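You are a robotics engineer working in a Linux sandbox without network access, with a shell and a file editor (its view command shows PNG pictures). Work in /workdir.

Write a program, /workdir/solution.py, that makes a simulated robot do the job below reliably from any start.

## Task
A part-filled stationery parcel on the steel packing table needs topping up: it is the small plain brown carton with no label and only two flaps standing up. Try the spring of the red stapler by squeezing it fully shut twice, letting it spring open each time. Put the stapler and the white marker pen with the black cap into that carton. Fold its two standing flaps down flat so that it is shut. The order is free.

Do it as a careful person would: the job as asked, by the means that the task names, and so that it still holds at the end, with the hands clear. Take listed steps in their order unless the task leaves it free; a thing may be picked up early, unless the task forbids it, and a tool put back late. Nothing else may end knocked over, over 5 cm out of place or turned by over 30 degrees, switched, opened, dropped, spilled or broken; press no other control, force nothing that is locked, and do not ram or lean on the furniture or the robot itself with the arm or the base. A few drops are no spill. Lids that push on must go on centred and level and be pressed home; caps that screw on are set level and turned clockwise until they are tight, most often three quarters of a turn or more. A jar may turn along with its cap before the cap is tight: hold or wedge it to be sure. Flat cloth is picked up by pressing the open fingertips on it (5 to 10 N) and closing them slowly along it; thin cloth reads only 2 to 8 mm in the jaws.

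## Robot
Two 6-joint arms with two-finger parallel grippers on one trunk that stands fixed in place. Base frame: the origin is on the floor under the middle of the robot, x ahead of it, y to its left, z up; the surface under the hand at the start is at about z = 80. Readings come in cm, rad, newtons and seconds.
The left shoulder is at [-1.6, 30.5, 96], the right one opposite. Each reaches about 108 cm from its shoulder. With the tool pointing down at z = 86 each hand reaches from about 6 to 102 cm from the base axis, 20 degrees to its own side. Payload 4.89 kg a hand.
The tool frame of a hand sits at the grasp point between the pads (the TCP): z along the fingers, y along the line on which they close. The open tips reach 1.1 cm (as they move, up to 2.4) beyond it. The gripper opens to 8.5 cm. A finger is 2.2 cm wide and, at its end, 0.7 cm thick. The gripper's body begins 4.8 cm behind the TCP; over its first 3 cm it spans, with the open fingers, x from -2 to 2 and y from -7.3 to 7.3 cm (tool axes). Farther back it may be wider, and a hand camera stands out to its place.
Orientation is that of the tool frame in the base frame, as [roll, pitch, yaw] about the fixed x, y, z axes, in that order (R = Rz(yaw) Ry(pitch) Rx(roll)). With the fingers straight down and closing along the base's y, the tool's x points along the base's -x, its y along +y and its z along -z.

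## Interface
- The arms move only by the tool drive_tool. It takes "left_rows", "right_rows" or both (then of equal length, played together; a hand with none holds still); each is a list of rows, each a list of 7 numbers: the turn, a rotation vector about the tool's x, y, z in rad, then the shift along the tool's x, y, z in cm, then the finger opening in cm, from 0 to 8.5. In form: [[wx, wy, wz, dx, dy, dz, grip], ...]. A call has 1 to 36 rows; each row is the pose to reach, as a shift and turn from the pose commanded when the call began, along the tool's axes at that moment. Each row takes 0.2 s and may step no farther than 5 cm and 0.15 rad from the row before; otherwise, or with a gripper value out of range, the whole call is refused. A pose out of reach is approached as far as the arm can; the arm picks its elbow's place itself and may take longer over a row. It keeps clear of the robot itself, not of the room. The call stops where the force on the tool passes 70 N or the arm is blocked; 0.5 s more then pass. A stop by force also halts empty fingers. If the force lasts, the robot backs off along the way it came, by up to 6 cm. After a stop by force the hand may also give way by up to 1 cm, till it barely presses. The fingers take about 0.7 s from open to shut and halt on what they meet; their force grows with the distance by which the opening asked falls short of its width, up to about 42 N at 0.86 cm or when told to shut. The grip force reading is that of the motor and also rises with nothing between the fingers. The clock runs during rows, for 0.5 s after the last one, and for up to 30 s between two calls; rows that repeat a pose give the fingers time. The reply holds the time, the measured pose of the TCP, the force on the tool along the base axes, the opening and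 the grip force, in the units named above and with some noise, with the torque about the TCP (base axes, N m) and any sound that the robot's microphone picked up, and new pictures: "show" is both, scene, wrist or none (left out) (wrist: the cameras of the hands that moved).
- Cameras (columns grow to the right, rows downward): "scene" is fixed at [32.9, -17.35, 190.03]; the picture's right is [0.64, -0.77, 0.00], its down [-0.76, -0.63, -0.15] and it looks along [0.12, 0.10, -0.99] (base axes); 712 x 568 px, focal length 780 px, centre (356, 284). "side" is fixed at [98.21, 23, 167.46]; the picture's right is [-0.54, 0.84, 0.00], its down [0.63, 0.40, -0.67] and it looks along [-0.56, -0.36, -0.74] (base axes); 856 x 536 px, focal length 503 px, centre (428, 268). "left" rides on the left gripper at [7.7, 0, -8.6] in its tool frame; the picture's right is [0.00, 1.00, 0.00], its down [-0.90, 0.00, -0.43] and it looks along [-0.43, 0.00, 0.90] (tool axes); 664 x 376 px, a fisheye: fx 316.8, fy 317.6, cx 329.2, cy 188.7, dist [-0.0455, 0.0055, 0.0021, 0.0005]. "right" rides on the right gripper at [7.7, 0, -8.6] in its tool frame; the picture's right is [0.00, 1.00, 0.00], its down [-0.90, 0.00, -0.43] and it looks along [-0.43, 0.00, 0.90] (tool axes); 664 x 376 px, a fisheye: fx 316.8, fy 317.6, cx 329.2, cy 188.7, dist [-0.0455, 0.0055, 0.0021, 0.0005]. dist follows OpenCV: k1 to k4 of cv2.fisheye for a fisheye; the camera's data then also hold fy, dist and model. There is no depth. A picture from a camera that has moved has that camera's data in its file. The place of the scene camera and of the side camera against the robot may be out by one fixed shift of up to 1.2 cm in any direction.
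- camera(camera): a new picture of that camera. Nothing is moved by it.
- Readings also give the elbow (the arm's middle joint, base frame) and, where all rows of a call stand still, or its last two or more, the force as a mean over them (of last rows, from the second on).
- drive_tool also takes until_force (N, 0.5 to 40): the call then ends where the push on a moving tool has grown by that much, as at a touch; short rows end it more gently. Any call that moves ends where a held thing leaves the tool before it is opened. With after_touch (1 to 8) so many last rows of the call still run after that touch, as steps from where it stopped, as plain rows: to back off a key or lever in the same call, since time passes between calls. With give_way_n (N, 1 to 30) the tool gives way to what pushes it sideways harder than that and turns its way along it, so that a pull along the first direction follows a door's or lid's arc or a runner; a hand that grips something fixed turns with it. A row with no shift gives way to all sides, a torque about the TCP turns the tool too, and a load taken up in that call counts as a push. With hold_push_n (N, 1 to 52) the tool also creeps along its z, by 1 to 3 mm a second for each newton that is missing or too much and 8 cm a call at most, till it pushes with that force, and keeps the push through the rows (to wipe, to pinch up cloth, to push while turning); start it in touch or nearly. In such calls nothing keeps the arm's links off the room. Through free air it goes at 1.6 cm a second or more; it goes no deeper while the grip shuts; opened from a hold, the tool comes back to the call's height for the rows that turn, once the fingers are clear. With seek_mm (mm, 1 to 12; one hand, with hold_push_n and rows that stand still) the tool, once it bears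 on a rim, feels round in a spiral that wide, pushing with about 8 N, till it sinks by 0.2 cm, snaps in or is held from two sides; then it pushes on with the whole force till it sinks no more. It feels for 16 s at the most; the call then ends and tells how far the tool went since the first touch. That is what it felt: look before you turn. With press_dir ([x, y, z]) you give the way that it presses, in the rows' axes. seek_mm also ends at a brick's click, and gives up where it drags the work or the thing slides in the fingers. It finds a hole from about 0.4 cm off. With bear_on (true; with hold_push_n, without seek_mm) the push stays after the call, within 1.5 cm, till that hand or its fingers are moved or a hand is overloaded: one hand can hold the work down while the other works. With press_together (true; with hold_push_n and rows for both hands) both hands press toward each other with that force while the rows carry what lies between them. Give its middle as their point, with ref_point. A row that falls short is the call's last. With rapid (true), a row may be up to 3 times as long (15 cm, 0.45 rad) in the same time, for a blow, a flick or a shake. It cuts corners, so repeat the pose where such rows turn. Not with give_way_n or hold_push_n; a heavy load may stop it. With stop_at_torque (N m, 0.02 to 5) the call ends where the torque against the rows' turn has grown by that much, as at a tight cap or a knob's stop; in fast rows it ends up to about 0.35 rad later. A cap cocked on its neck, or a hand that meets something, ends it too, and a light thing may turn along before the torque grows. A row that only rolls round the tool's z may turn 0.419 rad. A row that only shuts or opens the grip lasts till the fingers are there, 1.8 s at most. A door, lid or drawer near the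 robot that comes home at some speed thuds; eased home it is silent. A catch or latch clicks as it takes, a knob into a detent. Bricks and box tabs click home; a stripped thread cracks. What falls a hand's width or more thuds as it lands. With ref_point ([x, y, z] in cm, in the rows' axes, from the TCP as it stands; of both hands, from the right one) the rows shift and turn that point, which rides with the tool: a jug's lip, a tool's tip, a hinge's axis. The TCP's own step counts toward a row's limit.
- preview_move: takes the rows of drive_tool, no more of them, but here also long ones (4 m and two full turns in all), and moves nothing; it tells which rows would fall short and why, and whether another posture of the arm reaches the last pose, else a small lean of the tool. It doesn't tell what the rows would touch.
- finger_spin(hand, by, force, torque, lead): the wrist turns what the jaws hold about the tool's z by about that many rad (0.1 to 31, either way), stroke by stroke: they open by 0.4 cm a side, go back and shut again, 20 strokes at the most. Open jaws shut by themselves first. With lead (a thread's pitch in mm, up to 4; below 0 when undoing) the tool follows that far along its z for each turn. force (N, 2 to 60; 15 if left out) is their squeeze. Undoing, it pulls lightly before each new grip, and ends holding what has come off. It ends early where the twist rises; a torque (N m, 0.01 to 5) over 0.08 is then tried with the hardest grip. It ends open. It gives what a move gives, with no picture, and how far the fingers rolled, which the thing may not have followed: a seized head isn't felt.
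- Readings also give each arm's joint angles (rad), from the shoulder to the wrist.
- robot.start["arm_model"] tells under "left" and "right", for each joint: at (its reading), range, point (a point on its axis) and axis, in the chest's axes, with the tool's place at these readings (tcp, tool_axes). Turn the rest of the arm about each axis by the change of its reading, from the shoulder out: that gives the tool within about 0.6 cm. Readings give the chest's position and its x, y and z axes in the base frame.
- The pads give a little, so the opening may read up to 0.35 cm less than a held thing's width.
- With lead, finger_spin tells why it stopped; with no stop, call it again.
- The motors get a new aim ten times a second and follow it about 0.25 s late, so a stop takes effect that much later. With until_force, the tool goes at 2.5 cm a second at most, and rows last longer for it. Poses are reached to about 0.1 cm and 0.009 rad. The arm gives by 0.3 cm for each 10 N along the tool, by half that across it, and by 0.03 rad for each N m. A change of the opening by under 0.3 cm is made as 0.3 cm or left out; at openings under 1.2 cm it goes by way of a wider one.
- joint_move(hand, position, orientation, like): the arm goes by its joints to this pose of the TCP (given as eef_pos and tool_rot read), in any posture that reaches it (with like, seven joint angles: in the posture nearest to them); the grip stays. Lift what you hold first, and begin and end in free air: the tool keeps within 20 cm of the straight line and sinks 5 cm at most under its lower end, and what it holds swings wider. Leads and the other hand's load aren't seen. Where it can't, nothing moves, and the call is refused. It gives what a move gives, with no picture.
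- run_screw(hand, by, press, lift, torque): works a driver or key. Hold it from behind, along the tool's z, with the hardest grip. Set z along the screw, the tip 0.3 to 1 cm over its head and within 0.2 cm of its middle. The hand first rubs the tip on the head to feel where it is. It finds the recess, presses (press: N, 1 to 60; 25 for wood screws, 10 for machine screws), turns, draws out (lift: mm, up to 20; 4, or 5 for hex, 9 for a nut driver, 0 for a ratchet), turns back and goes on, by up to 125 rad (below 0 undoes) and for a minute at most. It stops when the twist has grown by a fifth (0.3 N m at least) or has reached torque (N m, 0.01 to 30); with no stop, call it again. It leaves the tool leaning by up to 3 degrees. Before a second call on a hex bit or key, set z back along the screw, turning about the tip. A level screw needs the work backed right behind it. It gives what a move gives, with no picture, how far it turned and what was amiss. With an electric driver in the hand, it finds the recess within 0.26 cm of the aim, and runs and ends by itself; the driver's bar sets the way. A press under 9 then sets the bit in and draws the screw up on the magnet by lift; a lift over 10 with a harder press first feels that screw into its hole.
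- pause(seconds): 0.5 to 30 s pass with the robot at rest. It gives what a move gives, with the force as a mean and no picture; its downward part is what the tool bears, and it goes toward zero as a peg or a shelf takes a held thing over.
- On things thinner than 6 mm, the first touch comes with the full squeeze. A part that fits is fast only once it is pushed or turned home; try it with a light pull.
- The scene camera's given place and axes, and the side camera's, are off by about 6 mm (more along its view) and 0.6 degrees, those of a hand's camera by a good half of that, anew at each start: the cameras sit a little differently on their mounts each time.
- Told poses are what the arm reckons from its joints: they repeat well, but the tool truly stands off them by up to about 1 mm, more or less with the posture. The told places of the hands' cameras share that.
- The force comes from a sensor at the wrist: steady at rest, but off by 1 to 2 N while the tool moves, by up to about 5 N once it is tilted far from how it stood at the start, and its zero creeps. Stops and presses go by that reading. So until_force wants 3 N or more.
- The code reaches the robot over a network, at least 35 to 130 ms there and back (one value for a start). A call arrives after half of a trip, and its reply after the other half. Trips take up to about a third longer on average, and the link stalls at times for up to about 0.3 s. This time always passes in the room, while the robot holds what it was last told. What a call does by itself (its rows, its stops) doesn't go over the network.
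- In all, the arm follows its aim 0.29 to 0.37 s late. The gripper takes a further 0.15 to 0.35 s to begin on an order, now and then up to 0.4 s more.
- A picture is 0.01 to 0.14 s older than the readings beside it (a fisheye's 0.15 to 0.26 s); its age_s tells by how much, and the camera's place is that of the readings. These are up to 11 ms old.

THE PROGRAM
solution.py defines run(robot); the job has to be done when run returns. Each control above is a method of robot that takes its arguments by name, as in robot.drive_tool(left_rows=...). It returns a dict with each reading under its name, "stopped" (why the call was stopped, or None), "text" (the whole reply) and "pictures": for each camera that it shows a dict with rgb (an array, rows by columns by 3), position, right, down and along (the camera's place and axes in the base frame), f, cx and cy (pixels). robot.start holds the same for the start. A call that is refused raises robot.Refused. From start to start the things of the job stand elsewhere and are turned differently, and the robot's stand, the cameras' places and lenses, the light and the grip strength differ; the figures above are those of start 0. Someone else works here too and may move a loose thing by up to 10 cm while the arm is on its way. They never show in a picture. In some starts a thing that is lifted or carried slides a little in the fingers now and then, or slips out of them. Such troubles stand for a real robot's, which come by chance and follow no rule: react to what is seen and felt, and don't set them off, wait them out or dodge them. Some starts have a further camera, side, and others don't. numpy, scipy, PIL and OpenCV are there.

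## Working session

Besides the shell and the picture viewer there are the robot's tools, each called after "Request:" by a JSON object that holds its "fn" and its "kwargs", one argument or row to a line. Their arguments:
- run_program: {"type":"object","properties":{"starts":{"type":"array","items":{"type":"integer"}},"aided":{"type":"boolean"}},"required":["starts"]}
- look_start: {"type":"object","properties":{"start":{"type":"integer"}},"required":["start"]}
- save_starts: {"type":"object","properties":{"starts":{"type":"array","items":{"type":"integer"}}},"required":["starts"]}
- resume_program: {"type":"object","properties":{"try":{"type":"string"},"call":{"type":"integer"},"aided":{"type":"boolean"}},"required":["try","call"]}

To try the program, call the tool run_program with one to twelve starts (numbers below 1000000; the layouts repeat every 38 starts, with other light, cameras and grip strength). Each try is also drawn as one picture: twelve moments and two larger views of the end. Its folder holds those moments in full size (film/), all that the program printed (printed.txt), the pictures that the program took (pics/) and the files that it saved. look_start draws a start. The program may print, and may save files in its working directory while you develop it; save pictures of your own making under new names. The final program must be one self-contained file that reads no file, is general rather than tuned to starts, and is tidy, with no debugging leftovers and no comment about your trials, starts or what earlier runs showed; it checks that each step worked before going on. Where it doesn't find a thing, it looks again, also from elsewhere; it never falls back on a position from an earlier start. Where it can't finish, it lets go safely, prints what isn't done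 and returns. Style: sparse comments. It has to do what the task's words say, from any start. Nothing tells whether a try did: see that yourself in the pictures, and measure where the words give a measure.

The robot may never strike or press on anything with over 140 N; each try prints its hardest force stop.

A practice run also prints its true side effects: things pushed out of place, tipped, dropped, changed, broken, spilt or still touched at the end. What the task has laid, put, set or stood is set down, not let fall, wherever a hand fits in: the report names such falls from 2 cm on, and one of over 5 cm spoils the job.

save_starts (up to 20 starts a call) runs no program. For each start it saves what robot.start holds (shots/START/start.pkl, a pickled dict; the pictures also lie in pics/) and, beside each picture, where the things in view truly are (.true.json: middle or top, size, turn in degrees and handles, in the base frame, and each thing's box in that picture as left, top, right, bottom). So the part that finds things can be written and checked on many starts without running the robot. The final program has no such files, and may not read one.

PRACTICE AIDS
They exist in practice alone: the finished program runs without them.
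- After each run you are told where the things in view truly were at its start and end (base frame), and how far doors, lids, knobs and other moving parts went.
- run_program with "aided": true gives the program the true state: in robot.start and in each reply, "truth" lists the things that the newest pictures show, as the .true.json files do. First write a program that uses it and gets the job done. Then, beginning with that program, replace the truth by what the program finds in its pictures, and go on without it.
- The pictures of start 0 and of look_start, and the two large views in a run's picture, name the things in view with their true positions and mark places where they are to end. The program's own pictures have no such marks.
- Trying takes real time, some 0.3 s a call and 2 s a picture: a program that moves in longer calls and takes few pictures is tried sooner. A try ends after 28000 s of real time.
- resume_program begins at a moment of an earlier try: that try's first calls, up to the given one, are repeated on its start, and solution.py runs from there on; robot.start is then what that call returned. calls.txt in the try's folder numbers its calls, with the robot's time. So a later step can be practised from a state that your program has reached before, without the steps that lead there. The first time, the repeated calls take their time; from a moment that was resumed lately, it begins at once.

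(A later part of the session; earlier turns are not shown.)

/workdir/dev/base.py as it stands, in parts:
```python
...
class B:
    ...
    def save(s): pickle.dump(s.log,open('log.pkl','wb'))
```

Request:
{"fn": "run_program", "kwargs": {
  "starts": [400,401,402,403,404,405,406,407,408,409,410,411],
  "aided": false
}}

```text
start 400: the program ran to its end; ended at 446 s after 123 calls; force stops 0; side effects: none; picture: runs/033_start400/film.png
truly, at the start (base frame, cm): stapler arm middle [49.0, 37.1, 84.1], turned to -0.0 degrees (shut 0.0, open 9.0); stapler middle [49.1, 37.1, 81.6], turned 179.0 degrees; plain parcel carton top [55.7, -9.3, 80.6], turned -86.0 degrees; marker pen middle [50.0, 10.4, 80.9], turned -177.0 degrees; plain parcel carton front flap middle [46.2, -10.0, 104.8], turned to 1.7 degrees (shut 90.0, open -10.0); plain parcel carton back flap middle [65.0, -8.6, 104.8], turned to 3.4 degrees (shut 90.0, open -10.0); plain parcel carton right flap middle [56.4, -17.8, 95.6], turned to 168.0 degrees (shut 90.0, open -10.0); plain parcel carton left flap middle [55.0, -0.8, 95.6], turned to 168.0 degrees (shut 90.0, open -10.0); long parcel carton left flap middle [53.2, -47.8, 104.9], turned to 1.4 degrees (shut 90.0, open -10.0)
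truly, at the end (base frame, cm): stapler arm middle [57.0, -7.7, 88.7], turned to -0.0 degrees (shut 0.0, open 9.0); stapler middle [55.6, -9.8, 88.6], turned -30.0 degrees; plain parcel carton top [55.7, -9.3, 80.6], turned -86.0 degrees; marker pen middle [52.5, -8.5, 86.5], turned 48.0 degrees; plain parcel carton front flap middle [51.0, -9.7, 99.9], turned to 90.1 degrees (shut 90.0, open -10.0); plain parcel carton back flap middle [60.4, -8.9, 99.9], turned to 90.0 degrees (shut 90.0, open -10.0); long parcel carton front flap middle [42.8, -57.4, 104.7], turned to -10.0 degrees (shut 90.0, open -10.0); long parcel carton right flap middle [54.6, -65.3, 104.9], turned to 0.0 degrees (shut 90.0, open -10.0); long parcel carton left flap middle [53.2, -47.8, 104.9], turned to 1.4 degrees (shut 90.0, open -10.0); long parcel carton back flap middle [64.7, -55.6, 104.8], turned to -7.0 degrees (shut 90.0, open -10.0)
truly, parts that move: stapler arm turns from 0 (shut) to 9 (open) degrees: -0 at the start, -0 to 9 on the way, -0 at the end; plain parcel carton front flap turns from 90 (shut) to -10 (open) degrees: 1.7 at the start, 1.7 to 90.1 on the way, 90.1 at the end; plain parcel carton back flap turns from 90 (shut) to -10 (open) degrees: 3.4 at the start, 3.4 to 90.1 on the way, 90 at the end; plain parcel carton right flap turns from 90 (shut) to -10 (open) degrees: 168 at the start, 168 to 168.1 on the way, 168.1 at the end; plain parcel carton left flap turns from 90 (shut) to -10 (open) degrees: 168 at the start, 168 to 168.1 on the way, 168.1 at the end; long parcel carton left flap turns from 90 (shut) to -10 (open) degrees: 1.4 at the start, 1.4 to 1.4 on the way, 1.4 at the end; long parcel carton front flap turns from 90 (shut) to -10 (open) degrees: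 -10 at the start, -10 to -10 on the way, -10 at the end; long parcel carton right flap turns from 90 (shut) to -10 (open) degrees: 0 at the start, 0 to 0 on the way, 0 at the end
Done.

start 401: the program ran to its end; ended at 448 s after 126 calls; force stops 0; side effects: none; picture: runs/033_start401/film.png
truly, at the start (base frame, cm): stapler arm middle [55.3, 11.8, 84.1], turned to -0.0 degrees (shut 0.0, open 9.0); stapler middle [55.4, 11.7, 81.6], turned 123.0 degrees; plain parcel carton top [58.1, -22.9, 80.6], turned -86.0 degrees; marker pen middle [62.5, -3.4, 80.9], turned -29.0 degrees; plain parcel carton front flap middle [48.6, -23.6, 104.8], turned to 1.7 degrees (shut 90.0, open -10.0); plain parcel carton back flap middle [67.4, -22.2, 104.8], turned to 3.4 degrees (shut 90.0, open -10.0); plain parcel carton right flap middle [58.8, -31.4, 95.6], turned to 168.0 degrees (shut 90.0, open -10.0); long parcel carton left flap middle [55.6, -61.4, 104.9], turned to 1.4 degrees (shut 90.0, open -10.0); plain parcel carton left flap middle [57.4, -14.4, 95.6], turned to 168.0 degrees (shut 90.0, open -10.0); plain parcel carton middle [58.1, -22.9, 90.1], turned -86.0 degrees; long parcel carton front flap middle [45.2, -71.0, 104.7], turned to -10.0 degrees (shut 90.0, open -10.0); brown tape roll middle [58.1, -22.9, 83.1], turned -90.0 degrees; long parcel carton back flap middle [67.1, -69.2, 104.8], turned to -7.0 degrees (shut 90.0, open -10.0)
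truly, at the end (base frame, cm): stapler arm middle [60.1, -22.2, 89.7], turned to -0.0 degrees (shut 0.0, open 9.0); stapler middle [60.0, -22.1, 87.2], turned -32.0 degrees; marker pen middle [57.5, -25.6, 86.6], turned -25.0 degrees; plain parcel carton front flap middle [53.4, -23.3, 99.9], turned to 90.1 degrees (shut 90.0, open -10.0); plain parcel carton back flap middle [62.8, -22.5, 99.9], turned to 90.0 degrees (shut 90.0, open -10.0); long parcel carton front flap middle [45.2, -71.0, 104.7], turned to -10.0 degrees (shut 90.0, open -10.0); long parcel carton left flap middle [55.6, -61.4, 104.9], turned to 1.4 degrees (shut 90.0, open -10.0); long parcel carton right flap middle [57.0, -78.9, 104.9], turned to 0.0 degrees (shut 90.0, open -10.0); long parcel carton back flap middle [67.1, -69.2, 104.8], turned to -7.0 degrees (shut 90.0, open -10.0)
truly, parts that move: stapler arm turns from 0 (shut) to 9 (open) degrees: -0 at the start, -0 to 9 on the way, -0 at the end; plain parcel carton front flap turns from 90 (shut) to -10 (open) degrees: 1.7 at the start, 1.7 to 90.1 on the way, 90.1 at the end; plain parcel carton back flap turns from 90 (shut) to -10 (open) degrees: 3.4 at the start, 3.4 to 90.1 on the way, 90 at the end; plain parcel carton right flap turns from 90 (shut) to -10 (open) degrees: 168 at the start, 168 to 168.1 on the way, 168.1 at the end; long parcel carton left flap turns from 90 (shut) to -10 (open) degrees: 1.4 at the start, 1.4 to 1.4 on the way, 1.4 at the end; plain parcel carton left flap turns from 90 (shut) to -10 (open) degrees: 168 at the start, 168 to 168.1 on the way, 168.1 at the end; long parcel carton front flap turns from 90 (shut) to -10 (open) degrees: -10 at the start, -10 to -10 on the way, -10 at the end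; long parcel carton back flap turns from 90 (shut) to -10 (open) degrees: -7 at the start, -7 to -7 on the way, -7 at the end
Done.

start 402: the program ran to its end; ended at 375 s after 108 calls; force stops 0; side effects: none; picture: runs/033_start402/film.png
truly, at the start (base frame, cm): stapler arm middle [54.7, 19.7, 84.1], turned to -0.0 degrees (shut 0.0, open 9.0); stapler middle [54.7, 19.6, 81.6], turned 79.0 degrees; plain parcel carton top [50.7, -22.0, 80.6], turned -86.0 degrees; marker pen middle [65.4, 7.2, 80.9], turned -119.0 degrees; plain parcel carton front flap middle [41.2, -22.7, 104.8], turned to 1.7 degrees (shut 90.0, open -10.0); plain parcel carton back flap middle [60.0, -21.3, 104.8], turned to 3.4 degrees (shut 90.0, open -10.0); plain parcel carton right flap middle [51.4, -30.5, 95.6], turned to 168.0 degrees (shut 90.0, open -10.0); long parcel carton left flap middle [48.2, -60.5, 104.9], turned to 1.4 degrees (shut 90.0, open -10.0); plain parcel carton left flap middle [50.0, -13.5, 95.6], turned to 168.0 degrees (shut 90.0, open -10.0); plain parcel carton middle [50.7, -22.0, 90.1], turned -86.0 degrees; long parcel carton back flap middle [59.7, -68.3, 104.8], turned to -7.0 degrees (shut 90.0, open -10.0); brown tape roll middle [50.7, -22.0, 83.1], turned -90.0 degrees; custard puff case front flap middle [80.2, -63.7, 109.4], turned to 99.0 degrees (shut 90.0, open -10.0); long parcel carton front flap middle [37.8, -70.1, 104.7], turned to -10.0 degrees (shut 90.0, open -10.0)
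truly, at the end (base frame, cm): stapler arm middle [52.1, -22.5, 89.7], turned to -0.0 degrees (shut 0.0, open 9.0); stapler middle [52.2, -22.4, 87.2], turned -138.0 degrees; marker pen middle [48.3, -20.7, 86.5], turned 42.0 degrees; plain parcel carton front flap middle [46.0, -22.4, 99.9], turned to 90.1 degrees (shut 90.0, open -10.0); plain parcel carton back flap middle [55.4, -21.6, 99.9], turned to 90.0 degrees (shut 90.0, open -10.0); long parcel carton front flap middle [37.8, -70.1, 104.7], turned to -10.0 degrees (shut 90.0, open -10.0); long parcel carton left flap middle [48.2, -60.5, 104.9], turned to 1.4 degrees (shut 90.0, open -10.0); long parcel carton right flap middle [49.6, -78.0, 104.9], turned to 0.0 degrees (shut 90.0, open -10.0); long parcel carton back flap middle [59.7, -68.3, 104.8], turned to -7.0 degrees (shut 90.0, open -10.0); long parcel carton middle [48.9, -69.2, 90.1], turned -85.0 degrees
truly, parts that move: stapler arm turns from 0 (shut) to 9 (open) degrees: -0 at the start, -0 to 9 on the way, -0 at the end; plain parcel carton front flap turns from 90 (shut) to -10 (open) degrees: 1.7 at the start, 1.7 to 90.1 on the way, 90.1 at the end; plain parcel carton back flap turns from 90 (shut) to -10 (open) degrees: 3.4 at the start, 3.4 to 90.1 on the way, 90 at the end; plain parcel carton right flap turns from 90 (shut) to -10 (open) degrees: 168 at the start, 168 to 168.1 on the way, 168.1 at the end; long parcel carton left flap turns from 90 (shut) to -10 (open) degrees: 1.4 at the start, 1.4 to 1.4 on the way, 1.4 at the end; plain parcel carton left flap turns from 90 (shut) to -10 (open) degrees: 168 at the start, 168 to 168.1 on the way, 168.1 at the end; long parcel carton back flap turns from 90 (shut) to -10 (open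) degrees: -7 at the start, -7 to -7 on the way, -7 at the end; custard puff case front flap turns from 90 (shut) to -10 (open) degrees: 99 at the start, 99 to 99 on the way, 99 at the end
Done.

start 403: the program ran to its end; ended at 379 s after 109 calls; force stops 0; side effects: none; picture: runs/033_start403/film.png
truly, at the start (base frame, cm): stapler arm middle [44.7, 10.2, 84.1], turned to -0.0 degrees (shut 0.0, open 9.0); stapler middle [44.8, 10.1, 81.6], turned 141.0 degrees; plain parcel carton top [63.5, -17.9, 80.6], turned -86.0 degrees; marker pen middle [65.1, 8.0, 80.9], turned -39.0 degrees; plain parcel carton front flap middle [54.0, -18.6, 104.8], turned to 1.7 degrees (shut 90.0, open -10.0); plain parcel carton back flap middle [72.8, -17.2, 104.8], turned to 3.4 degrees (shut 90.0, open -10.0); plain parcel carton right flap middle [64.2, -26.5, 95.6], turned to 168.0 degrees (shut 90.0, open -10.0); plain parcel carton left flap middle [62.8, -9.4, 95.6], turned to 168.0 degrees (shut 90.0, open -10.0)
truly, at the end (base frame, cm): stapler arm middle [62.2, -17.5, 89.7], turned to -0.0 degrees (shut 0.0, open 9.0); stapler middle [62.1, -17.6, 87.2], turned 45.0 degrees; marker pen middle [65.5, -19.7, 86.4], turned -134.0 degrees; plain parcel carton front flap middle [58.8, -18.3, 99.9], turned to 90.1 degrees (shut 90.0, open -10.0); plain parcel carton back flap middle [68.2, -17.6, 99.9], turned to 90.0 degrees (shut 90.0, open -10.0); long parcel carton front flap middle [50.6, -66.0, 104.7], turned to -10.0 degrees (shut 90.0, open -10.0); long parcel carton left flap middle [61.0, -56.4, 104.9], turned to 1.4 degrees (shut 90.0, open -10.0); long parcel carton right flap middle [62.4, -73.9, 104.9], turned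 to 0.0 degrees (shut 90.0, open -10.0); long parcel carton back flap middle [72.5, -64.2, 104.8], turned to -7.0 degrees (shut 90.0, open -10.0)
truly, parts that move: stapler arm turns from 0 (shut) to 9 (open) degrees: -0 at the start, -0 to 9 on the way, -0 at the end; plain parcel carton front flap turns from 90 (shut) to -10 (open) degrees: 1.7 at the start, 1.7 to 90.1 on the way, 90.1 at the end; plain parcel carton back flap turns from 90 (shut) to -10 (open) degrees: 3.4 at the start, 3.4 to 90.1 on the way, 90 at the end; plain parcel carton right flap turns from 90 (shut) to -10 (open) degrees: 168 at the start, 168 to 168.1 on the way, 168.1 at the end; plain parcel carton left flap turns from 90 (shut) to -10 (open) degrees: 168 at the start, 168 to 168.1 on the way, 168.1 at the end; long parcel carton front flap turns from 90 (shut) to -10 (open) degrees: -10 at the start, -10 to -10 on the way, -10 at the end; long parcel carton left flap turns from 90 (shut) to -10 (open) degrees: 1.4 at the start, 1.4 to 1.4 on the way, 1.4 at the end; long parcel carton right flap turns from 90 (shut) to -10 (open) degrees: 0 at the start, 0 to 0 on the way, 0 at the end
Done.

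start 404: the program ran to its end; ended at 308 s after 88 calls; force stops 0; side effects: none; picture: runs/033_start404/film.png
truly, at the start (base frame, cm): stapler arm middle [44.8, 11.6, 84.1], turned to -0.0 degrees (shut 0.0, open 9.0); stapler middle [44.9, 11.7, 81.6], turned -125.0 degrees; plain parcel carton top [50.7, -21.3, 80.6], turned -86.0 degrees; marker pen middle [53.3, 23.6, 80.9], turned -17.0 degrees; plain parcel carton front flap middle [41.2, -22.0, 104.8], turned to 1.7 degrees (shut 90.0, open -10.0); plain parcel carton back flap middle [60.0, -20.6, 104.8], turned to 3.4 degrees (shut 90.0, open -10.0); plain parcel carton right flap middle [51.4, -29.8, 95.6], turned to 168.0 degrees (shut 90.0, open -10.0); long parcel carton left flap middle [48.2, -59.8, 104.9], turned to 1.4 degrees (shut 90.0, open -10.0); plain parcel carton left flap middle [50.0, -12.8, 95.6], turned to 168.0 degrees (shut 90.0, open -10.0); long parcel carton front flap middle [37.8, -69.4, 104.7], turned to -10.0 degrees (shut 90.0, open -10.0); plain parcel carton middle [50.7, -21.3, 90.1], turned -86.0 degrees; long parcel carton back flap middle [59.7, -67.6, 104.8], turned to -7.0 degrees (shut 90.0, open -10.0); brown tape roll middle [50.7, -21.3, 83.1], turned -90.0 degrees
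truly, at the end (base frame, cm): stapler arm middle [52.3, -20.4, 89.7], turned to -0.0 degrees (shut 0.0, open 9.0); stapler middle [52.4, -20.5, 87.2], turned 146.0 degrees; plain parcel carton top [50.7, -21.3, 80.6], turned -86.0 degrees; marker pen middle [48.2, -22.9, 86.5], turned 143.0 degrees; plain parcel carton front flap middle [46.0, -21.7, 99.9], turned to 90.1 degrees (shut 90.0, open -10.0); plain parcel carton back flap middle [55.4, -20.9, 99.9], turned to 90.0 degrees (shut 90.0, open -10.0); long parcel carton front flap middle [37.8, -69.4, 104.7], turned to -10.0 degrees (shut 90.0, open -10.0); long parcel carton left flap middle [48.2, -59.8, 104.9], turned to 1.4 degrees (shut 90.0, open -10.0); long parcel carton right flap middle [49.6, -77.3, 104.9], turned to 0.0 degrees (shut 90.0, open -10.0); long parcel carton back flap middle [59.7, -67.6, 104.8], turned to -7.0 degrees (shut 90.0, open -10.0); long parcel carton middle [48.9, -68.5, 90.1], turned -85.0 degrees
truly, parts that move: stapler arm turns from 0 (shut) to 9 (open) degrees: -0 at the start, -0 to 9 on the way, -0 at the end; plain parcel carton front flap turns from 90 (shut) to -10 (open) degrees: 1.7 at the start, 1.7 to 90.1 on the way, 90.1 at the end; plain parcel carton back flap turns from 90 (shut) to -10 (open) degrees: 3.4 at the start, 3.4 to 90.1 on the way, 90 at the end; plain parcel carton right flap turns from 90 (shut) to -10 (open) degrees: 168 at the start, 168 to 168.1 on the way, 168.1 at the end; long parcel carton left flap turns from 90 (shut) to -10 (open) degrees: 1.4 at the start, 1.4 to 1.4 on the way, 1.4 at the end; plain parcel carton left flap turns from 90 (shut) to -10 (open) degrees: 168 at the start, 168 to 168.1 on the way, 168.1 at the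 end; long parcel carton front flap turns from 90 (shut) to -10 (open) degrees: -10 at the start, -10 to -10 on the way, -10 at the end; long parcel carton back flap turns from 90 (shut) to -10 (open) degrees: -7 at the start, -7 to -7 on the way, -7 at the end
Done.

start 405: the program ran to its end; ended at 367 s after 105 calls; force stops 0; side effects: none; picture: runs/033_start405/film.png
truly, at the start (base frame, cm): stapler arm middle [36.7, -10.7, 84.1], turned to -0.0 degrees (shut 0.0, open 9.0); stapler middle [36.7, -10.6, 81.6], turned -111.0 degrees; plain parcel carton top [50.7, -35.7, 80.6], turned -86.0 degrees; marker pen middle [62.5, -5.3, 80.9], turned 43.0 degrees; plain parcel carton front flap middle [41.2, -36.4, 104.8], turned to 1.7 degrees (shut 90.0, open -10.0); plain parcel carton back flap middle [60.0, -35.0, 104.8], turned to 3.4 degrees (shut 90.0, open -10.0); plain parcel carton right flap middle [51.4, -44.2, 95.6], turned to 168.0 degrees (shut 90.0, open -10.0); plain parcel carton left flap middle [50.0, -27.2, 95.6], turned to 168.0 degrees (shut 90.0, open -10.0); long parcel carton left flap middle [48.2, -74.2, 104.9], turned to 1.4 degrees (shut 90.0, open -10.0)
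truly, at the end (base frame, cm): stapler arm middle [48.9, -35.7, 89.7], turned to -0.0 degrees (shut 0.0, open 9.0); stapler middle [48.8, -35.8, 87.2], turned 44.0 degrees; plain parcel carton top [50.7, -35.7, 80.6], turned -86.0 degrees; marker pen middle [52.5, -37.3, 86.4], turned -135.0 degrees; plain parcel carton front flap middle [46.0, -36.1, 99.9], turned to 90.0 degrees (shut 90.0, open -10.0); plain parcel carton back flap middle [55.4, -35.3, 99.9], turned to 90.1 degrees (shut 90.0, open -10.0); long parcel carton left flap middle [48.2, -74.2, 104.9], turned to 1.4 degrees (shut 90.0, open -10.0); long parcel carton front flap middle [37.8, -83.8, 104.7], turned to -10.0 degrees (shut 90.0, open -10.0); plain parcel carton right flap middle [51.4, -44.2, 95.6], turned to 168.1 degrees (shut 90.0, open -10.0); long parcel carton back flap middle [59.7, -82.0, 104.8], turned to -7.0 degrees (shut 90.0, open -10.0); long parcel carton right flap middle [49.6, -91.7, 104.9], turned to 0.0 degrees (shut 90.0, open -10.0)
truly, parts that move: stapler arm turns from 0 (shut) to 9 (open) degrees: -0 at the start, -0 to 9 on the way, -0 at the end; plain parcel carton front flap turns from 90 (shut) to -10 (open) degrees: 1.7 at the start, 1.7 to 90 on the way, 90 at the end; plain parcel carton back flap turns from 90 (shut) to -10 (open) degrees: 3.4 at the start, 3.4 to 90.1 on the way, 90.1 at the end; plain parcel carton right flap turns from 90 (shut) to -10 (open) degrees: 168 at the start, 168 to 168.1 on the way, 168.1 at the end; plain parcel carton left flap turns from 90 (shut) to -10 (open) degrees: 168 at the start, 168 to 168.1 on the way, 168.1 at the end; long parcel carton left flap turns from 90 (shut) to -10 (open) degrees: 1.4 at the start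, 1.4 to 1.4 on the way, 1.4 at the end; long parcel carton front flap turns from 90 (shut) to -10 (open) degrees: -10 at the start, -10 to -10 on the way, -10 at the end; long parcel carton back flap turns from 90 (shut) to -10 (open) degrees: -7 at the start, -7 to -7 on the way, -7 at the end
Done.

start 406: the program ran to its end; ended at 361 s after 101 calls; force stops 0; side effects: none; picture: runs/033_start406/film.png
truly, at the start (base frame, cm): stapler arm middle [31.5, 40.8, 84.1], turned to -0.0 degrees (shut 0.0, open 9.0); stapler middle [31.5, 40.7, 81.6], turned 73.0 degrees; plain parcel carton top [45.7, -4.4, 80.6], turned -86.0 degrees; marker pen middle [54.1, 31.3, 80.9], turned 109.0 degrees; plain parcel carton front flap middle [36.2, -5.1, 104.8], turned to 1.7 degrees (shut 90.0, open -10.0); plain parcel carton back flap middle [55.0, -3.7, 104.8], turned to 3.4 degrees (shut 90.0, open -10.0); plain parcel carton right flap middle [46.4, -12.9, 95.6], turned to 168.0 degrees (shut 90.0, open -10.0); plain parcel carton left flap middle [45.0, 4.1, 95.6], turned to 168.0 degrees (shut 90.0, open -10.0); long parcel carton left flap middle [43.2, -42.9, 104.9], turned to 1.4 degrees (shut 90.0, open -10.0); plain parcel carton middle [45.7, -4.4, 90.1], turned -86.0 degrees
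truly, at the end (base frame, cm): stapler arm middle [47.4, -5.6, 89.7], turned to -0.0 degrees (shut 0.0, open 9.0); stapler middle [47.5, -5.5, 87.2], turned -139.0 degrees; marker pen middle [43.1, -3.6, 86.6], turned -134.0 degrees; plain parcel carton front flap middle [41.0, -4.8, 99.9], turned to 90.1 degrees (shut 90.0, open -10.0); plain parcel carton back flap middle [50.4, -4.0, 99.9], turned to 90.0 degrees (shut 90.0, open -10.0); long parcel carton front flap middle [32.8, -52.5, 104.7], turned to -10.0 degrees (shut 90.0, open -10.0); long parcel carton right flap middle [44.6, -60.4, 104.9], turned to 0.0 degrees (shut 90.0, open -10.0); long parcel carton left flap middle [43.2, -42.9, 104.9], turned to 1.4 degrees (shut 90.0, open -10.0); long parcel carton back flap middle [54.7, -50.7, 104.8], turned to -7.0 degrees (shut 90.0, open -10.0); long parcel carton middle [43.9, -51.6, 90.1], turned -85.0 degrees; custard puff case front flap middle [75.2, -63.7, 109.4], turned to 99.0 degrees (shut 90.0, open -10.0)
truly, parts that move: stapler arm turns from 0 (shut) to 9 (open) degrees: -0 at the start, -0 to 9 on the way, -0 at the end; plain parcel carton front flap turns from 90 (shut) to -10 (open) degrees: 1.7 at the start, 1.7 to 90.1 on the way, 90.1 at the end; plain parcel carton back flap turns from 90 (shut) to -10 (open) degrees: 3.4 at the start, 3.4 to 90.1 on the way, 90 at the end; plain parcel carton right flap turns from 90 (shut) to -10 (open) degrees: 168 at the start, 168 to 168.1 on the way, 168.1 at the end; plain parcel carton left flap turns from 90 (shut) to -10 (open) degrees: 168 at the start, 168 to 168.1 on the way, 168.1 at the end; long parcel carton left flap turns from 90 (shut) to -10 (open) degrees: 1.4 at the start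, 1.4 to 1.4 on the way, 1.4 at the end; long parcel carton front flap turns from 90 (shut) to -10 (open) degrees: -10 at the start, -10 to -10 on the way, -10 at the end; long parcel carton right flap turns from 90 (shut) to -10 (open) degrees: 0 at the start, 0 to 0 on the way, 0 at the end
Done.

start 407: the program ran to its end; ended at 329 s after 92 calls; force stops 0; side effects: none; picture: runs/033_start407/film.png
truly, at the start (base frame, cm): stapler arm middle [35.0, 10.2, 84.1], turned to -0.0 degrees (shut 0.0, open 9.0); stapler middle [35.1, 10.1, 81.6], turned 156.0 degrees; plain parcel carton top [53.7, -12.9, 80.6], turned -86.0 degrees; marker pen middle [53.3, 29.0, 80.9], turned -40.0 degrees; plain parcel carton front flap middle [44.2, -13.6, 104.8], turned to 1.7 degrees (shut 90.0, open -10.0); plain parcel carton back flap middle [63.0, -12.2, 104.8], turned to 3.4 degrees (shut 90.0, open -10.0); plain parcel carton right flap middle [54.4, -21.4, 95.6], turned to 168.0 degrees (shut 90.0, open -10.0); plain parcel carton left flap middle [53.0, -4.4, 95.6], turned to 168.0 degrees (shut 90.0, open -10.0); long parcel carton left flap middle [51.2, -51.4, 104.9], turned to 1.4 degrees (shut 90.0, open -10.0)
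truly, at the end (base frame, cm): stapler arm middle [55.1, -13.9, 89.7], turned to -0.0 degrees (shut 0.0, open 9.0); stapler middle [55.2, -13.8, 87.2], turned -137.0 degrees; marker pen middle [51.4, -11.8, 86.5], turned 44.0 degrees; plain parcel carton front flap middle [49.0, -13.3, 99.9], turned to 90.1 degrees (shut 90.0, open -10.0); plain parcel carton back flap middle [58.4, -12.5, 99.9], turned to 90.0 degrees (shut 90.0, open -10.0); long parcel carton front flap middle [40.8, -61.0, 104.7], turned to -10.0 degrees (shut 90.0, open -10.0); long parcel carton left flap middle [51.2, -51.4, 104.9], turned to 1.4 degrees (shut 90.0, open -10.0); long parcel carton right flap middle [52.6, -68.9, 104.9], turned to 0.0 degrees (shut 90.0, open -10.0); long parcel carton back flap middle [62.7, -59.2, 104.8], turned to -7.0 degrees (shut 90.0, open -10.0); long parcel carton middle [51.9, -60.1, 90.1], turned -85.0 degrees; custard puff case front flap middle [75.2, -63.7, 109.4], turned to 99.0 degrees (shut 90.0, open -10.0)
truly, parts that move: stapler arm turns from 0 (shut) to 9 (open) degrees: -0 at the start, -0 to 9 on the way, -0 at the end; plain parcel carton front flap turns from 90 (shut) to -10 (open) degrees: 1.7 at the start, 1.7 to 90.1 on the way, 90.1 at the end; plain parcel carton back flap turns from 90 (shut) to -10 (open) degrees: 3.4 at the start, 3.4 to 90.1 on the way, 90 at the end; plain parcel carton right flap turns from 90 (shut) to -10 (open) degrees: 168 at the start, 168 to 168.1 on the way, 168.1 at the end; plain parcel carton left flap turns from 90 (shut) to -10 (open) degrees: 168 at the start, 168 to 168.1 on the way, 168.1 at the end; long parcel carton left flap turns from 90 (shut) to -10 (open) degrees: 1.4 at the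 start, 1.4 to 1.4 on the way, 1.4 at the end; long parcel carton front flap turns from 90 (shut) to -10 (open) degrees: -10 at the start, -10 to -10 on the way, -10 at the end; long parcel carton right flap turns from 90 (shut) to -10 (open) degrees: 0 at the start, 0 to 0 on the way, 0 at the end
Done.

start 408: the program ran to its end; ended at 361 s after 102 calls; force stops 0; side effects: none; picture: runs/033_start408/film.png
truly, at the start (base frame, cm): stapler arm middle [41.5, 24.2, 84.1], turned to -0.0 degrees (shut 0.0, open 9.0); stapler middle [41.5, 24.3, 81.6], turned -89.0 degrees; plain parcel carton top [50.7, -18.8, 80.6], turned -86.0 degrees; marker pen middle [64.0, 9.6, 80.9], turned -19.0 degrees; plain parcel carton front flap middle [41.2, -19.5, 104.8], turned to 1.7 degrees (shut 90.0, open -10.0); plain parcel carton back flap middle [60.0, -18.1, 104.8], turned to 3.4 degrees (shut 90.0, open -10.0); plain parcel carton left flap middle [50.0, -10.3, 95.6], turned to 168.0 degrees (shut 90.0, open -10.0); plain parcel carton right flap middle [51.4, -27.3, 95.6], turned to 168.0 degrees (shut 90.0, open -10.0); long parcel carton left flap middle [48.2, -57.3, 104.9], turned to 1.4 degrees (shut 90.0, open -10.0); rice cracker case front flap middle [83.0, -5.6, 106.8], turned to 97.2 degrees (shut 90.0, open -10.0)
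truly, at the end (base frame, cm): stapler arm middle [52.3, -19.6, 89.7], turned to -0.0 degrees (shut 0.0, open 9.0); stapler middle [52.4, -19.5, 87.2], turned -137.0 degrees; marker pen middle [48.3, -17.5, 86.5], turned -135.0 degrees; plain parcel carton front flap middle [46.0, -19.2, 99.9], turned to 90.1 degrees (shut 90.0, open -10.0); plain parcel carton back flap middle [55.4, -18.4, 99.9], turned to 90.0 degrees (shut 90.0, open -10.0); long parcel carton front flap middle [37.8, -66.9, 104.7], turned to -10.0 degrees (shut 90.0, open -10.0); long parcel carton left flap middle [48.2, -57.3, 104.9], turned to 1.4 degrees (shut 90.0, open -10.0); long parcel carton right flap middle [49.6, -74.8, 104.9], turned to 0.0 degrees (shut 90.0, open -10.0); long parcel carton back flap middle [59.7, -65.1, 104.8], turned to -7.0 degrees (shut 90.0, open -10.0); long parcel carton middle [48.9, -66.0, 90.1], turned -85.0 degrees
truly, parts that move: stapler arm turns from 0 (shut) to 9 (open) degrees: -0 at the start, -0 to 9 on the way, -0 at the end; plain parcel carton front flap turns from 90 (shut) to -10 (open) degrees: 1.7 at the start, 1.7 to 90.1 on the way, 90.1 at the end; plain parcel carton back flap turns from 90 (shut) to -10 (open) degrees: 3.4 at the start, 3.4 to 90.1 on the way, 90 at the end; plain parcel carton left flap turns from 90 (shut) to -10 (open) degrees: 168 at the start, 168 to 168.1 on the way, 168.1 at the end; plain parcel carton right flap turns from 90 (shut) to -10 (open) degrees: 168 at the start, 168 to 168.1 on the way, 168.1 at the end; long parcel carton left flap turns from 90 (shut) to -10 (open) degrees: 1.4 at the start, 1.4 to 1.4 on the way, 1.4 at the end; rice cracker case front flap turns from 90 (shut) to -10 (open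) degrees: 97.2 at the start, 97.2 to 97.2 on the way, 97.2 at the end; long parcel carton front flap turns from 90 (shut) to -10 (open) degrees: -10 at the start, -10 to -10 on the way, -10 at the end
Done.

start 409: the program ran to its end; ended at 313 s after 89 calls; force stops 0; side effects: none; picture: runs/033_start409/film.png
truly, at the start (base frame, cm): stapler arm middle [38.6, 4.2, 84.1], turned to -0.0 degrees (shut 0.0, open 9.0); stapler middle [38.6, 4.1, 81.6], turned 92.0 degrees; plain parcel carton top [50.7, -35.3, 80.6], turned -86.0 degrees; marker pen middle [47.8, -13.8, 80.9], turned 153.0 degrees; plain parcel carton front flap middle [41.2, -36.0, 104.8], turned to 1.7 degrees (shut 90.0, open -10.0); plain parcel carton back flap middle [60.0, -34.6, 104.8], turned to 3.4 degrees (shut 90.0, open -10.0); plain parcel carton right flap middle [51.4, -43.8, 95.6], turned to 168.0 degrees (shut 90.0, open -10.0); long parcel carton left flap middle [48.2, -73.7, 104.9], turned to 1.4 degrees (shut 90.0, open -10.0); plain parcel carton left flap middle [50.0, -26.8, 95.6], turned to 168.0 degrees (shut 90.0, open -10.0); plain parcel carton middle [50.7, -35.3, 90.1], turned -86.0 degrees; long parcel carton front flap middle [37.8, -83.3, 104.7], turned to -10.0 degrees (shut 90.0, open -10.0); brown tape roll middle [50.7, -35.3, 83.1], turned -90.0 degrees; long parcel carton back flap middle [59.7, -81.5, 104.8], turned to -7.0 degrees (shut 90.0, open -10.0)
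truly, at the end (base frame, cm): stapler arm middle [48.7, -35.2, 89.7], turned to -0.0 degrees (shut 0.0, open 9.0); stapler middle [48.6, -35.3, 87.2], turned 40.0 degrees; plain parcel carton top [50.7, -35.3, 80.6], turned -86.0 degrees; marker pen middle [53.2, -36.5, 86.5], turned -135.0 degrees; plain parcel carton front flap middle [46.0, -35.7, 99.9], turned to 90.0 degrees (shut 90.0, open -10.0); plain parcel carton back flap middle [55.4, -34.9, 99.9], turned to 90.0 degrees (shut 90.0, open -10.0); long parcel carton left flap middle [48.2, -73.7, 104.9], turned to 1.4 degrees (shut 90.0, open -10.0); long parcel carton front flap middle [37.8, -83.3, 104.7], turned to -10.0 degrees (shut 90.0, open -10.0); plain parcel carton right flap middle [51.4, -43.8, 95.6], turned to 168.1 degrees (shut 90.0, open -10.0); long parcel carton back flap middle [59.7, -81.5, 104.8], turned to -7.0 degrees (shut 90.0, open -10.0); long parcel carton right flap middle [49.6, -91.2, 104.9], turned to 0.0 degrees (shut 90.0, open -10.0)
truly, parts that move: stapler arm turns from 0 (shut) to 9 (open) degrees: -0 at the start, -0 to 9 on the way, -0 at the end; plain parcel carton front flap turns from 90 (shut) to -10 (open) degrees: 1.7 at the start, 1.7 to 90 on the way, 90 at the end; plain parcel carton back flap turns from 90 (shut) to -10 (open) degrees: 3.4 at the start, 3.4 to 90.1 on the way, 90 at the end; plain parcel carton right flap turns from 90 (shut) to -10 (open) degrees: 168 at the start, 168 to 168.1 on the way, 168.1 at the end; long parcel carton left flap turns from 90 (shut) to -10 (open) degrees: 1.4 at the start, 1.4 to 1.4 on the way, 1.4 at the end; plain parcel carton left flap turns from 90 (shut) to -10 (open) degrees: 168 at the start, 168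 to 168.1 on the way, 168.1 at the end; long parcel carton front flap turns from 90 (shut) to -10 (open) degrees: -10 at the start, -10 to -10 on the way, -10 at the end; long parcel carton back flap turns from 90 (shut) to -10 (open) degrees: -7 at the start, -7 to -7 on the way, -7 at the end
Done.

start 410: the program ran to its end; ended at 315 s after 90 calls; force stops 0; side effects: none; picture: runs/033_start410/film.png
truly, at the start (base frame, cm): stapler arm middle [49.5, 28.8, 84.1], turned to -0.0 degrees (shut 0.0, open 9.0); stapler middle [49.6, 28.7, 81.6], turned 134.0 degrees; plain parcel carton top [53.3, -17.9, 80.6], turned -86.0 degrees; marker pen middle [72.5, 25.4, 80.9], turned 43.0 degrees; plain parcel carton front flap middle [43.8, -18.6, 104.8], turned to 1.7 degrees (shut 90.0, open -10.0); plain parcel carton back flap middle [62.6, -17.2, 104.8], turned to 3.4 degrees (shut 90.0, open -10.0); plain parcel carton left flap middle [52.6, -9.4, 95.6], turned to 168.0 degrees (shut 90.0, open -10.0); plain parcel carton right flap middle [54.0, -26.4, 95.6], turned to 168.0 degrees (shut 90.0, open -10.0); rice cracker case front flap middle [78.0, -0.6, 106.8], turned to 97.2 degrees (shut 90.0, open -10.0); plain parcel carton middle [53.3, -17.9, 90.1], turned -86.0 degrees; long parcel carton left flap middle [50.8, -56.4, 104.9], turned to 1.4 degrees (shut 90.0, open -10.0)
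truly, at the end (base frame, cm): stapler arm middle [54.6, -18.8, 89.7], turned to -0.0 degrees (shut 0.0, open 9.0); stapler middle [54.7, -18.7, 87.2], turned -137.0 degrees; marker pen middle [50.7, -16.9, 86.5], turned 45.0 degrees; plain parcel carton front flap middle [48.6, -18.3, 99.9], turned to 90.1 degrees (shut 90.0, open -10.0); plain parcel carton back flap middle [58.0, -17.5, 99.9], turned to 90.0 degrees (shut 90.0, open -10.0); long parcel carton front flap middle [40.4, -66.0, 104.7], turned to -10.0 degrees (shut 90.0, open -10.0); long parcel carton left flap middle [50.8, -56.4, 104.9], turned to 1.4 degrees (shut 90.0, open -10.0); long parcel carton right flap middle [52.2, -73.9, 104.9], turned to 0.0 degrees (shut 90.0, open -10.0); long parcel carton back flap middle [62.3, -64.2, 104.8], turned to -7.0 degrees (shut 90.0, open -10.0); long parcel carton middle [51.5, -65.1, 90.1], turned -85.0 degrees
truly, parts that move: stapler arm turns from 0 (shut) to 9 (open) degrees: -0 at the start, -0 to 9 on the way, -0 at the end; plain parcel carton front flap turns from 90 (shut) to -10 (open) degrees: 1.7 at the start, 1.7 to 90.1 on the way, 90.1 at the end; plain parcel carton back flap turns from 90 (shut) to -10 (open) degrees: 3.4 at the start, 3.4 to 90.1 on the way, 90 at the end; plain parcel carton left flap turns from 90 (shut) to -10 (open) degrees: 168 at the start, 168 to 168.1 on the way, 168.1 at the end; plain parcel carton right flap turns from 90 (shut) to -10 (open) degrees: 168 at the start, 168 to 168.1 on the way, 168.1 at the end; rice cracker case front flap turns from 90 (shut) to -10 (open) degrees: 97.2 at the start, 97.2 to 97.2 on the way, 97.2 at the end; long parcel carton left flap turns from 90 (shut) to -10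 (open) degrees: 1.4 at the start, 1.4 to 1.4 on the way, 1.4 at the end; long parcel carton front flap turns from 90 (shut) to -10 (open) degrees: -10 at the start, -10 to -10 on the way, -10 at the end
Done.

start 411: the program ran to its end; ended at 390 s after 112 calls; force stops 0; side effects: none; picture: runs/033_start411/film.png
truly, at the start (base frame, cm): stapler arm middle [44.7, 26.0, 84.1], turned to -0.0 degrees (shut 0.0, open 9.0); stapler middle [44.6, 26.1, 81.6], turned -37.0 degrees; plain parcel carton top [45.7, -0.1, 80.6], turned -86.0 degrees; marker pen middle [49.1, 36.0, 80.9], turned -172.0 degrees; plain parcel carton front flap middle [36.2, -0.8, 104.8], turned to 1.7 degrees (shut 90.0, open -10.0); plain parcel carton back flap middle [55.0, 0.6, 104.8], turned to 3.4 degrees (shut 90.0, open -10.0); plain parcel carton right flap middle [46.4, -8.6, 95.6], turned to 168.0 degrees (shut 90.0, open -10.0); long parcel carton left flap middle [43.2, -38.6, 104.9], turned to 1.4 degrees (shut 90.0, open -10.0); plain parcel carton left flap middle [45.0, 8.4, 95.6], turned to 168.0 degrees (shut 90.0, open -10.0); plain parcel carton middle [45.7, -0.1, 90.1], turned -86.0 degrees; long parcel carton front flap middle [32.8, -48.2, 104.7], turned to -10.0 degrees (shut 90.0, open -10.0); rice cracker case front flap middle [78.0, 4.4, 106.8], turned to 97.2 degrees (shut 90.0, open -10.0)
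truly, at the end (base frame, cm): stapler arm middle [47.6, 0.4, 89.7], turned to -0.0 degrees (shut 0.0, open 9.0); stapler middle [47.4, 0.5, 87.2], turned -36.0 degrees; marker pen middle [43.6, -1.7, 86.4], turned 144.0 degrees; plain parcel carton front flap middle [41.0, -0.5, 99.9], turned to 90.1 degrees (shut 90.0, open -10.0); plain parcel carton back flap middle [50.4, 0.3, 99.9], turned to 90.0 degrees (shut 90.0, open -10.0); long parcel carton right flap middle [44.6, -56.1, 104.9], turned to 0.0 degrees (shut 90.0, open -10.0); long parcel carton front flap middle [32.8, -48.2, 104.7], turned to -10.0 degrees (shut 90.0, open -10.0); long parcel carton left flap middle [43.2, -38.6, 104.9], turned to 1.4 degrees (shut 90.0, open -10.0); long parcel carton back flap middle [54.7, -46.4, 104.8], turned to -7.0 degrees (shut 90.0, open -10.0); long parcel carton middle [43.9, -47.3, 90.1], turned -85.0 degrees
truly, parts that move: stapler arm turns from 0 (shut) to 9 (open) degrees: -0 at the start, -0 to 9 on the way, -0 at the end; plain parcel carton front flap turns from 90 (shut) to -10 (open) degrees: 1.7 at the start, 1.7 to 90.1 on the way, 90.1 at the end; plain parcel carton back flap turns from 90 (shut) to -10 (open) degrees: 3.4 at the start, 3.4 to 90.1 on the way, 90 at the end; plain parcel carton right flap turns from 90 (shut) to -10 (open) degrees: 168 at the start, 168 to 168.1 on the way, 168.1 at the end; long parcel carton left flap turns from 90 (shut) to -10 (open) degrees: 1.4 at the start, 1.4 to 1.4 on the way, 1.4 at the end; plain parcel carton left flap turns from 90 (shut) to -10 (open) degrees: 168 at the start, 168 to 168.1 on the way, 168.1 at the end; long parcel carton front flap turns from 90 (shut) to -10 (open) degrees: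 -10 at the start, -10 to -10 on the way, -10 at the end; rice cracker case front flap turns from 90 (shut) to -10 (open) degrees: 97.2 at the start, 97.2 to 97.2 on the way, 97.2 at the end
Done.
```

View /workdir/runs/033_start400/film.png

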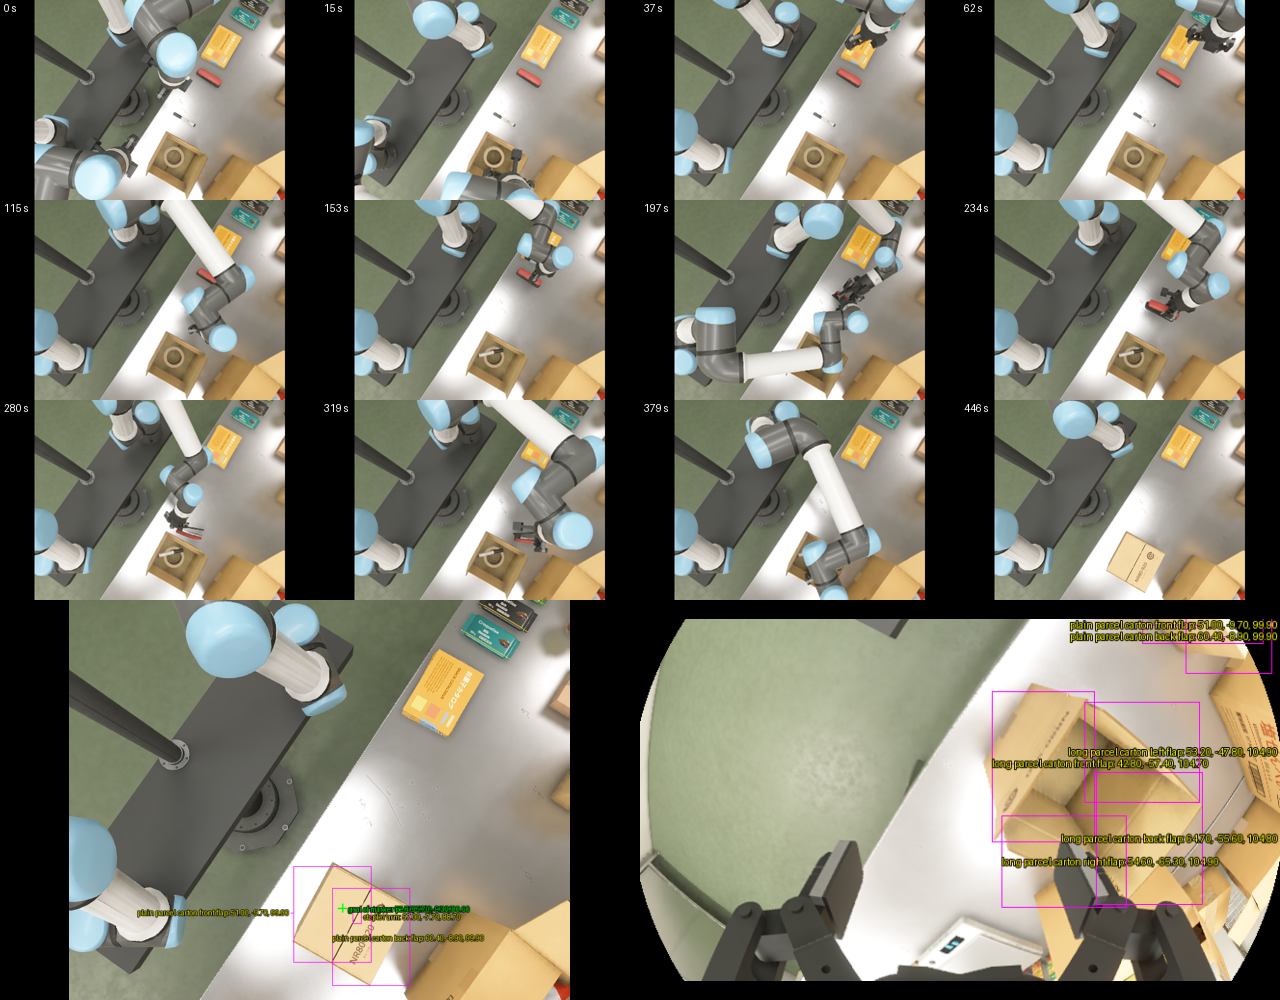

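```bash
cd /workdir/runs/033_start400; ls . pics film; cut -c1-170 calls.txt; cat printed.txt
```

```text
.:
calls.txt
film
film.png
pics
printed.txt
solution.py

film:
00_0s.png
01_15s.png
02_37s.png
03_62s.png
04_115s.png
05_153s.png
06_197s.png
07_234s.png
08_280s.png
09_319s.png
10_379s.png
11_446s.png

pics:
000_left.json
000_left.png
000_right.json
000_right.png
000_scene.json
000_scene.png
000_side.json
000_side.png
004_scene.json
004_scene.png
005_side.json
005_side.png
008_right.json
008_right.png
012_right.json
012_right.png
019_left.json
019_left.png
023_left.json
023_left.png
026_left.json
026_left.png
030_left.json
030_left.png
033_left.json
033_left.png
035_left.json
035_left.png
043_left.json
043_left.png
051_left.json
051_left.png
054_left.json
054_left.png
056_left.json
056_left.png
089_scene.json
089_scene.png
090_side.json
090_side.png
093_left.json
093_left.png
097_left.json
097_left.png
106_scene.json
106_scene.png
107_side.json
107_side.png
110_left.json
110_left.png
114_left.json
114_left.png
118_left.json
118_left.png
120_left.json
120_left.png
128_left.json
128_left.png
135_left.json
135_left.png
148_right.json
148_right.png
151_right.json
151_right.png
1 4.5 s drive_tool
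2 9.3 s drive_tool
3 9.5 s camera
4 9.7 s camera
5 15.3 s drive_tool
6 15.4 s camera
7 19.9 s drive_tool
8 23.7 s drive_tool
9 23.8 s camera
10 29.9 s drive_tool
11 33.7 s drive_tool
12 37.3 s drive_tool
13 40.9 s drive_tool
14 41.0 s camera
15 44.9 s drive_tool
16 48.7 s drive_tool
17 48.8 s camera
18 53.8 s drive_tool
19 53.9 s camera
20 57.8 s drive_tool
21 61.6 s drive_tool
22 61.7 s camera
23 94.7 s drive_tool
24 94.8 s camera
25 99.1 s drive_tool
26 99.2 s camera
27 102.7 s drive_tool
28 105.2 s drive_tool
29 108.0 s drive_tool
30 114.7 s drive_tool
31 120.1 s drive_tool
32 120.2 s camera
33 127.0 s drive_tool
34 130.6 s drive_tool
35 133.0 s drive_tool
36 137.8 s drive_tool
37 140.6 s drive_tool
38 140.7 s camera
39 152.9 s drive_tool
40 153.0 s camera
41 157.1 s drive_tool
42 157.3 s camera
43 160.7 s drive_tool
44 163.3 s drive_tool
45 166.1 s drive_tool
46 175.4 s drive_tool
47 181.0 s drive_tool
48 185.8 s drive_tool
49 191.4 s drive_tool
50 192.9 s drive_tool
51 195.5 s drive_tool
52 196.6 s pause
53 199.0 s drive_tool
54 200.1 s pause
55 203.1 s drive_tool
56 205.9 s drive_tool
57 207.1 s pause
58 209.4 s drive_tool
59 210.6 s pause
60 213.5 s drive_tool
61 214.7 s drive_tool
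62 218.1 s drive_tool
63 223.5 s drive_tool
64 228.1 s drive_tool
65 233.8 s drive_tool
66 235.6 s drive_tool
67 240.2 s drive_tool
68 240.3 s camera
69 240.6 s camera
70 245.0 s drive_tool
71 249.2 s drive_tool
72 249.4 s camera
73 253.3 s drive_tool
74 257.1 s drive_tool
75 257.2 s camera
76 280.0 s drive_tool
77 285.5 s drive_tool
78 291.1 s drive_tool
79 294.1 s drive_tool
80 298.6 s drive_tool
81 302.0 s drive_tool
82 302.1 s camera
83 302.4 s camera
84 306.7 s drive_tool
85 310.9 s drive_tool
86 311.1 s camera
87 314.9 s drive_tool
88 318.7 s drive_tool
89 318.9 s camera
90 335.1 s drive_tool
91 338.8 s drive_tool
92 339.0 s camera
93 343.2 s drive_tool
94 343.3 s camera
95 346.6 s drive_tool
96 349.6 s drive_tool
97 350.7 s pause
98 354.1 s drive_tool
99 358.6 s drive_tool
100 362.0 s drive_tool
101 362.1 s camera
102 369.0 s drive_tool
103 371.4 s drive_tool
104 374.0 s drive_tool
105 378.7 s drive_tool
106 381.1 s drive_tool
107 381.2 s camera
108 387.8 s drive_tool
109 393.8 s drive_tool
110 402.1 s drive_tool
111 405.1 s drive_tool
112 408.2 s drive_tool
113 410.6 s drive_tool
114 418.9 s drive_tool
115 422.1 s drive_tool
116 425.3 s drive_tool
117 428.9 s drive_tool
118 429.0 s camera
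119 433.0 s drive_tool
120 436.7 s drive_tool
121 436.9 s camera
122 441.9 s drive_tool
123 445.6 s drive_tool
Done.
```

```bash
cd /workdir/runs/033_start400; python3 - <<'E'
from PIL import Image
fs=['film/07_234s.png','pics/089_scene.png','film/08_280s.png','pics/106_scene.png','film/09_319s.png','pics/135_left.png']
W,H=600,480
m=Image.new('RGB',(3*W,2*H))
for i,f in enumerate(fs):
    im=Image.open(f).convert('RGB'); im.thumbnail((W,H)); m.paste(im,((i%3)*W,(i//3)*H))
m.save('/tmp/m400.png')
E
```

```text
(no output)
```

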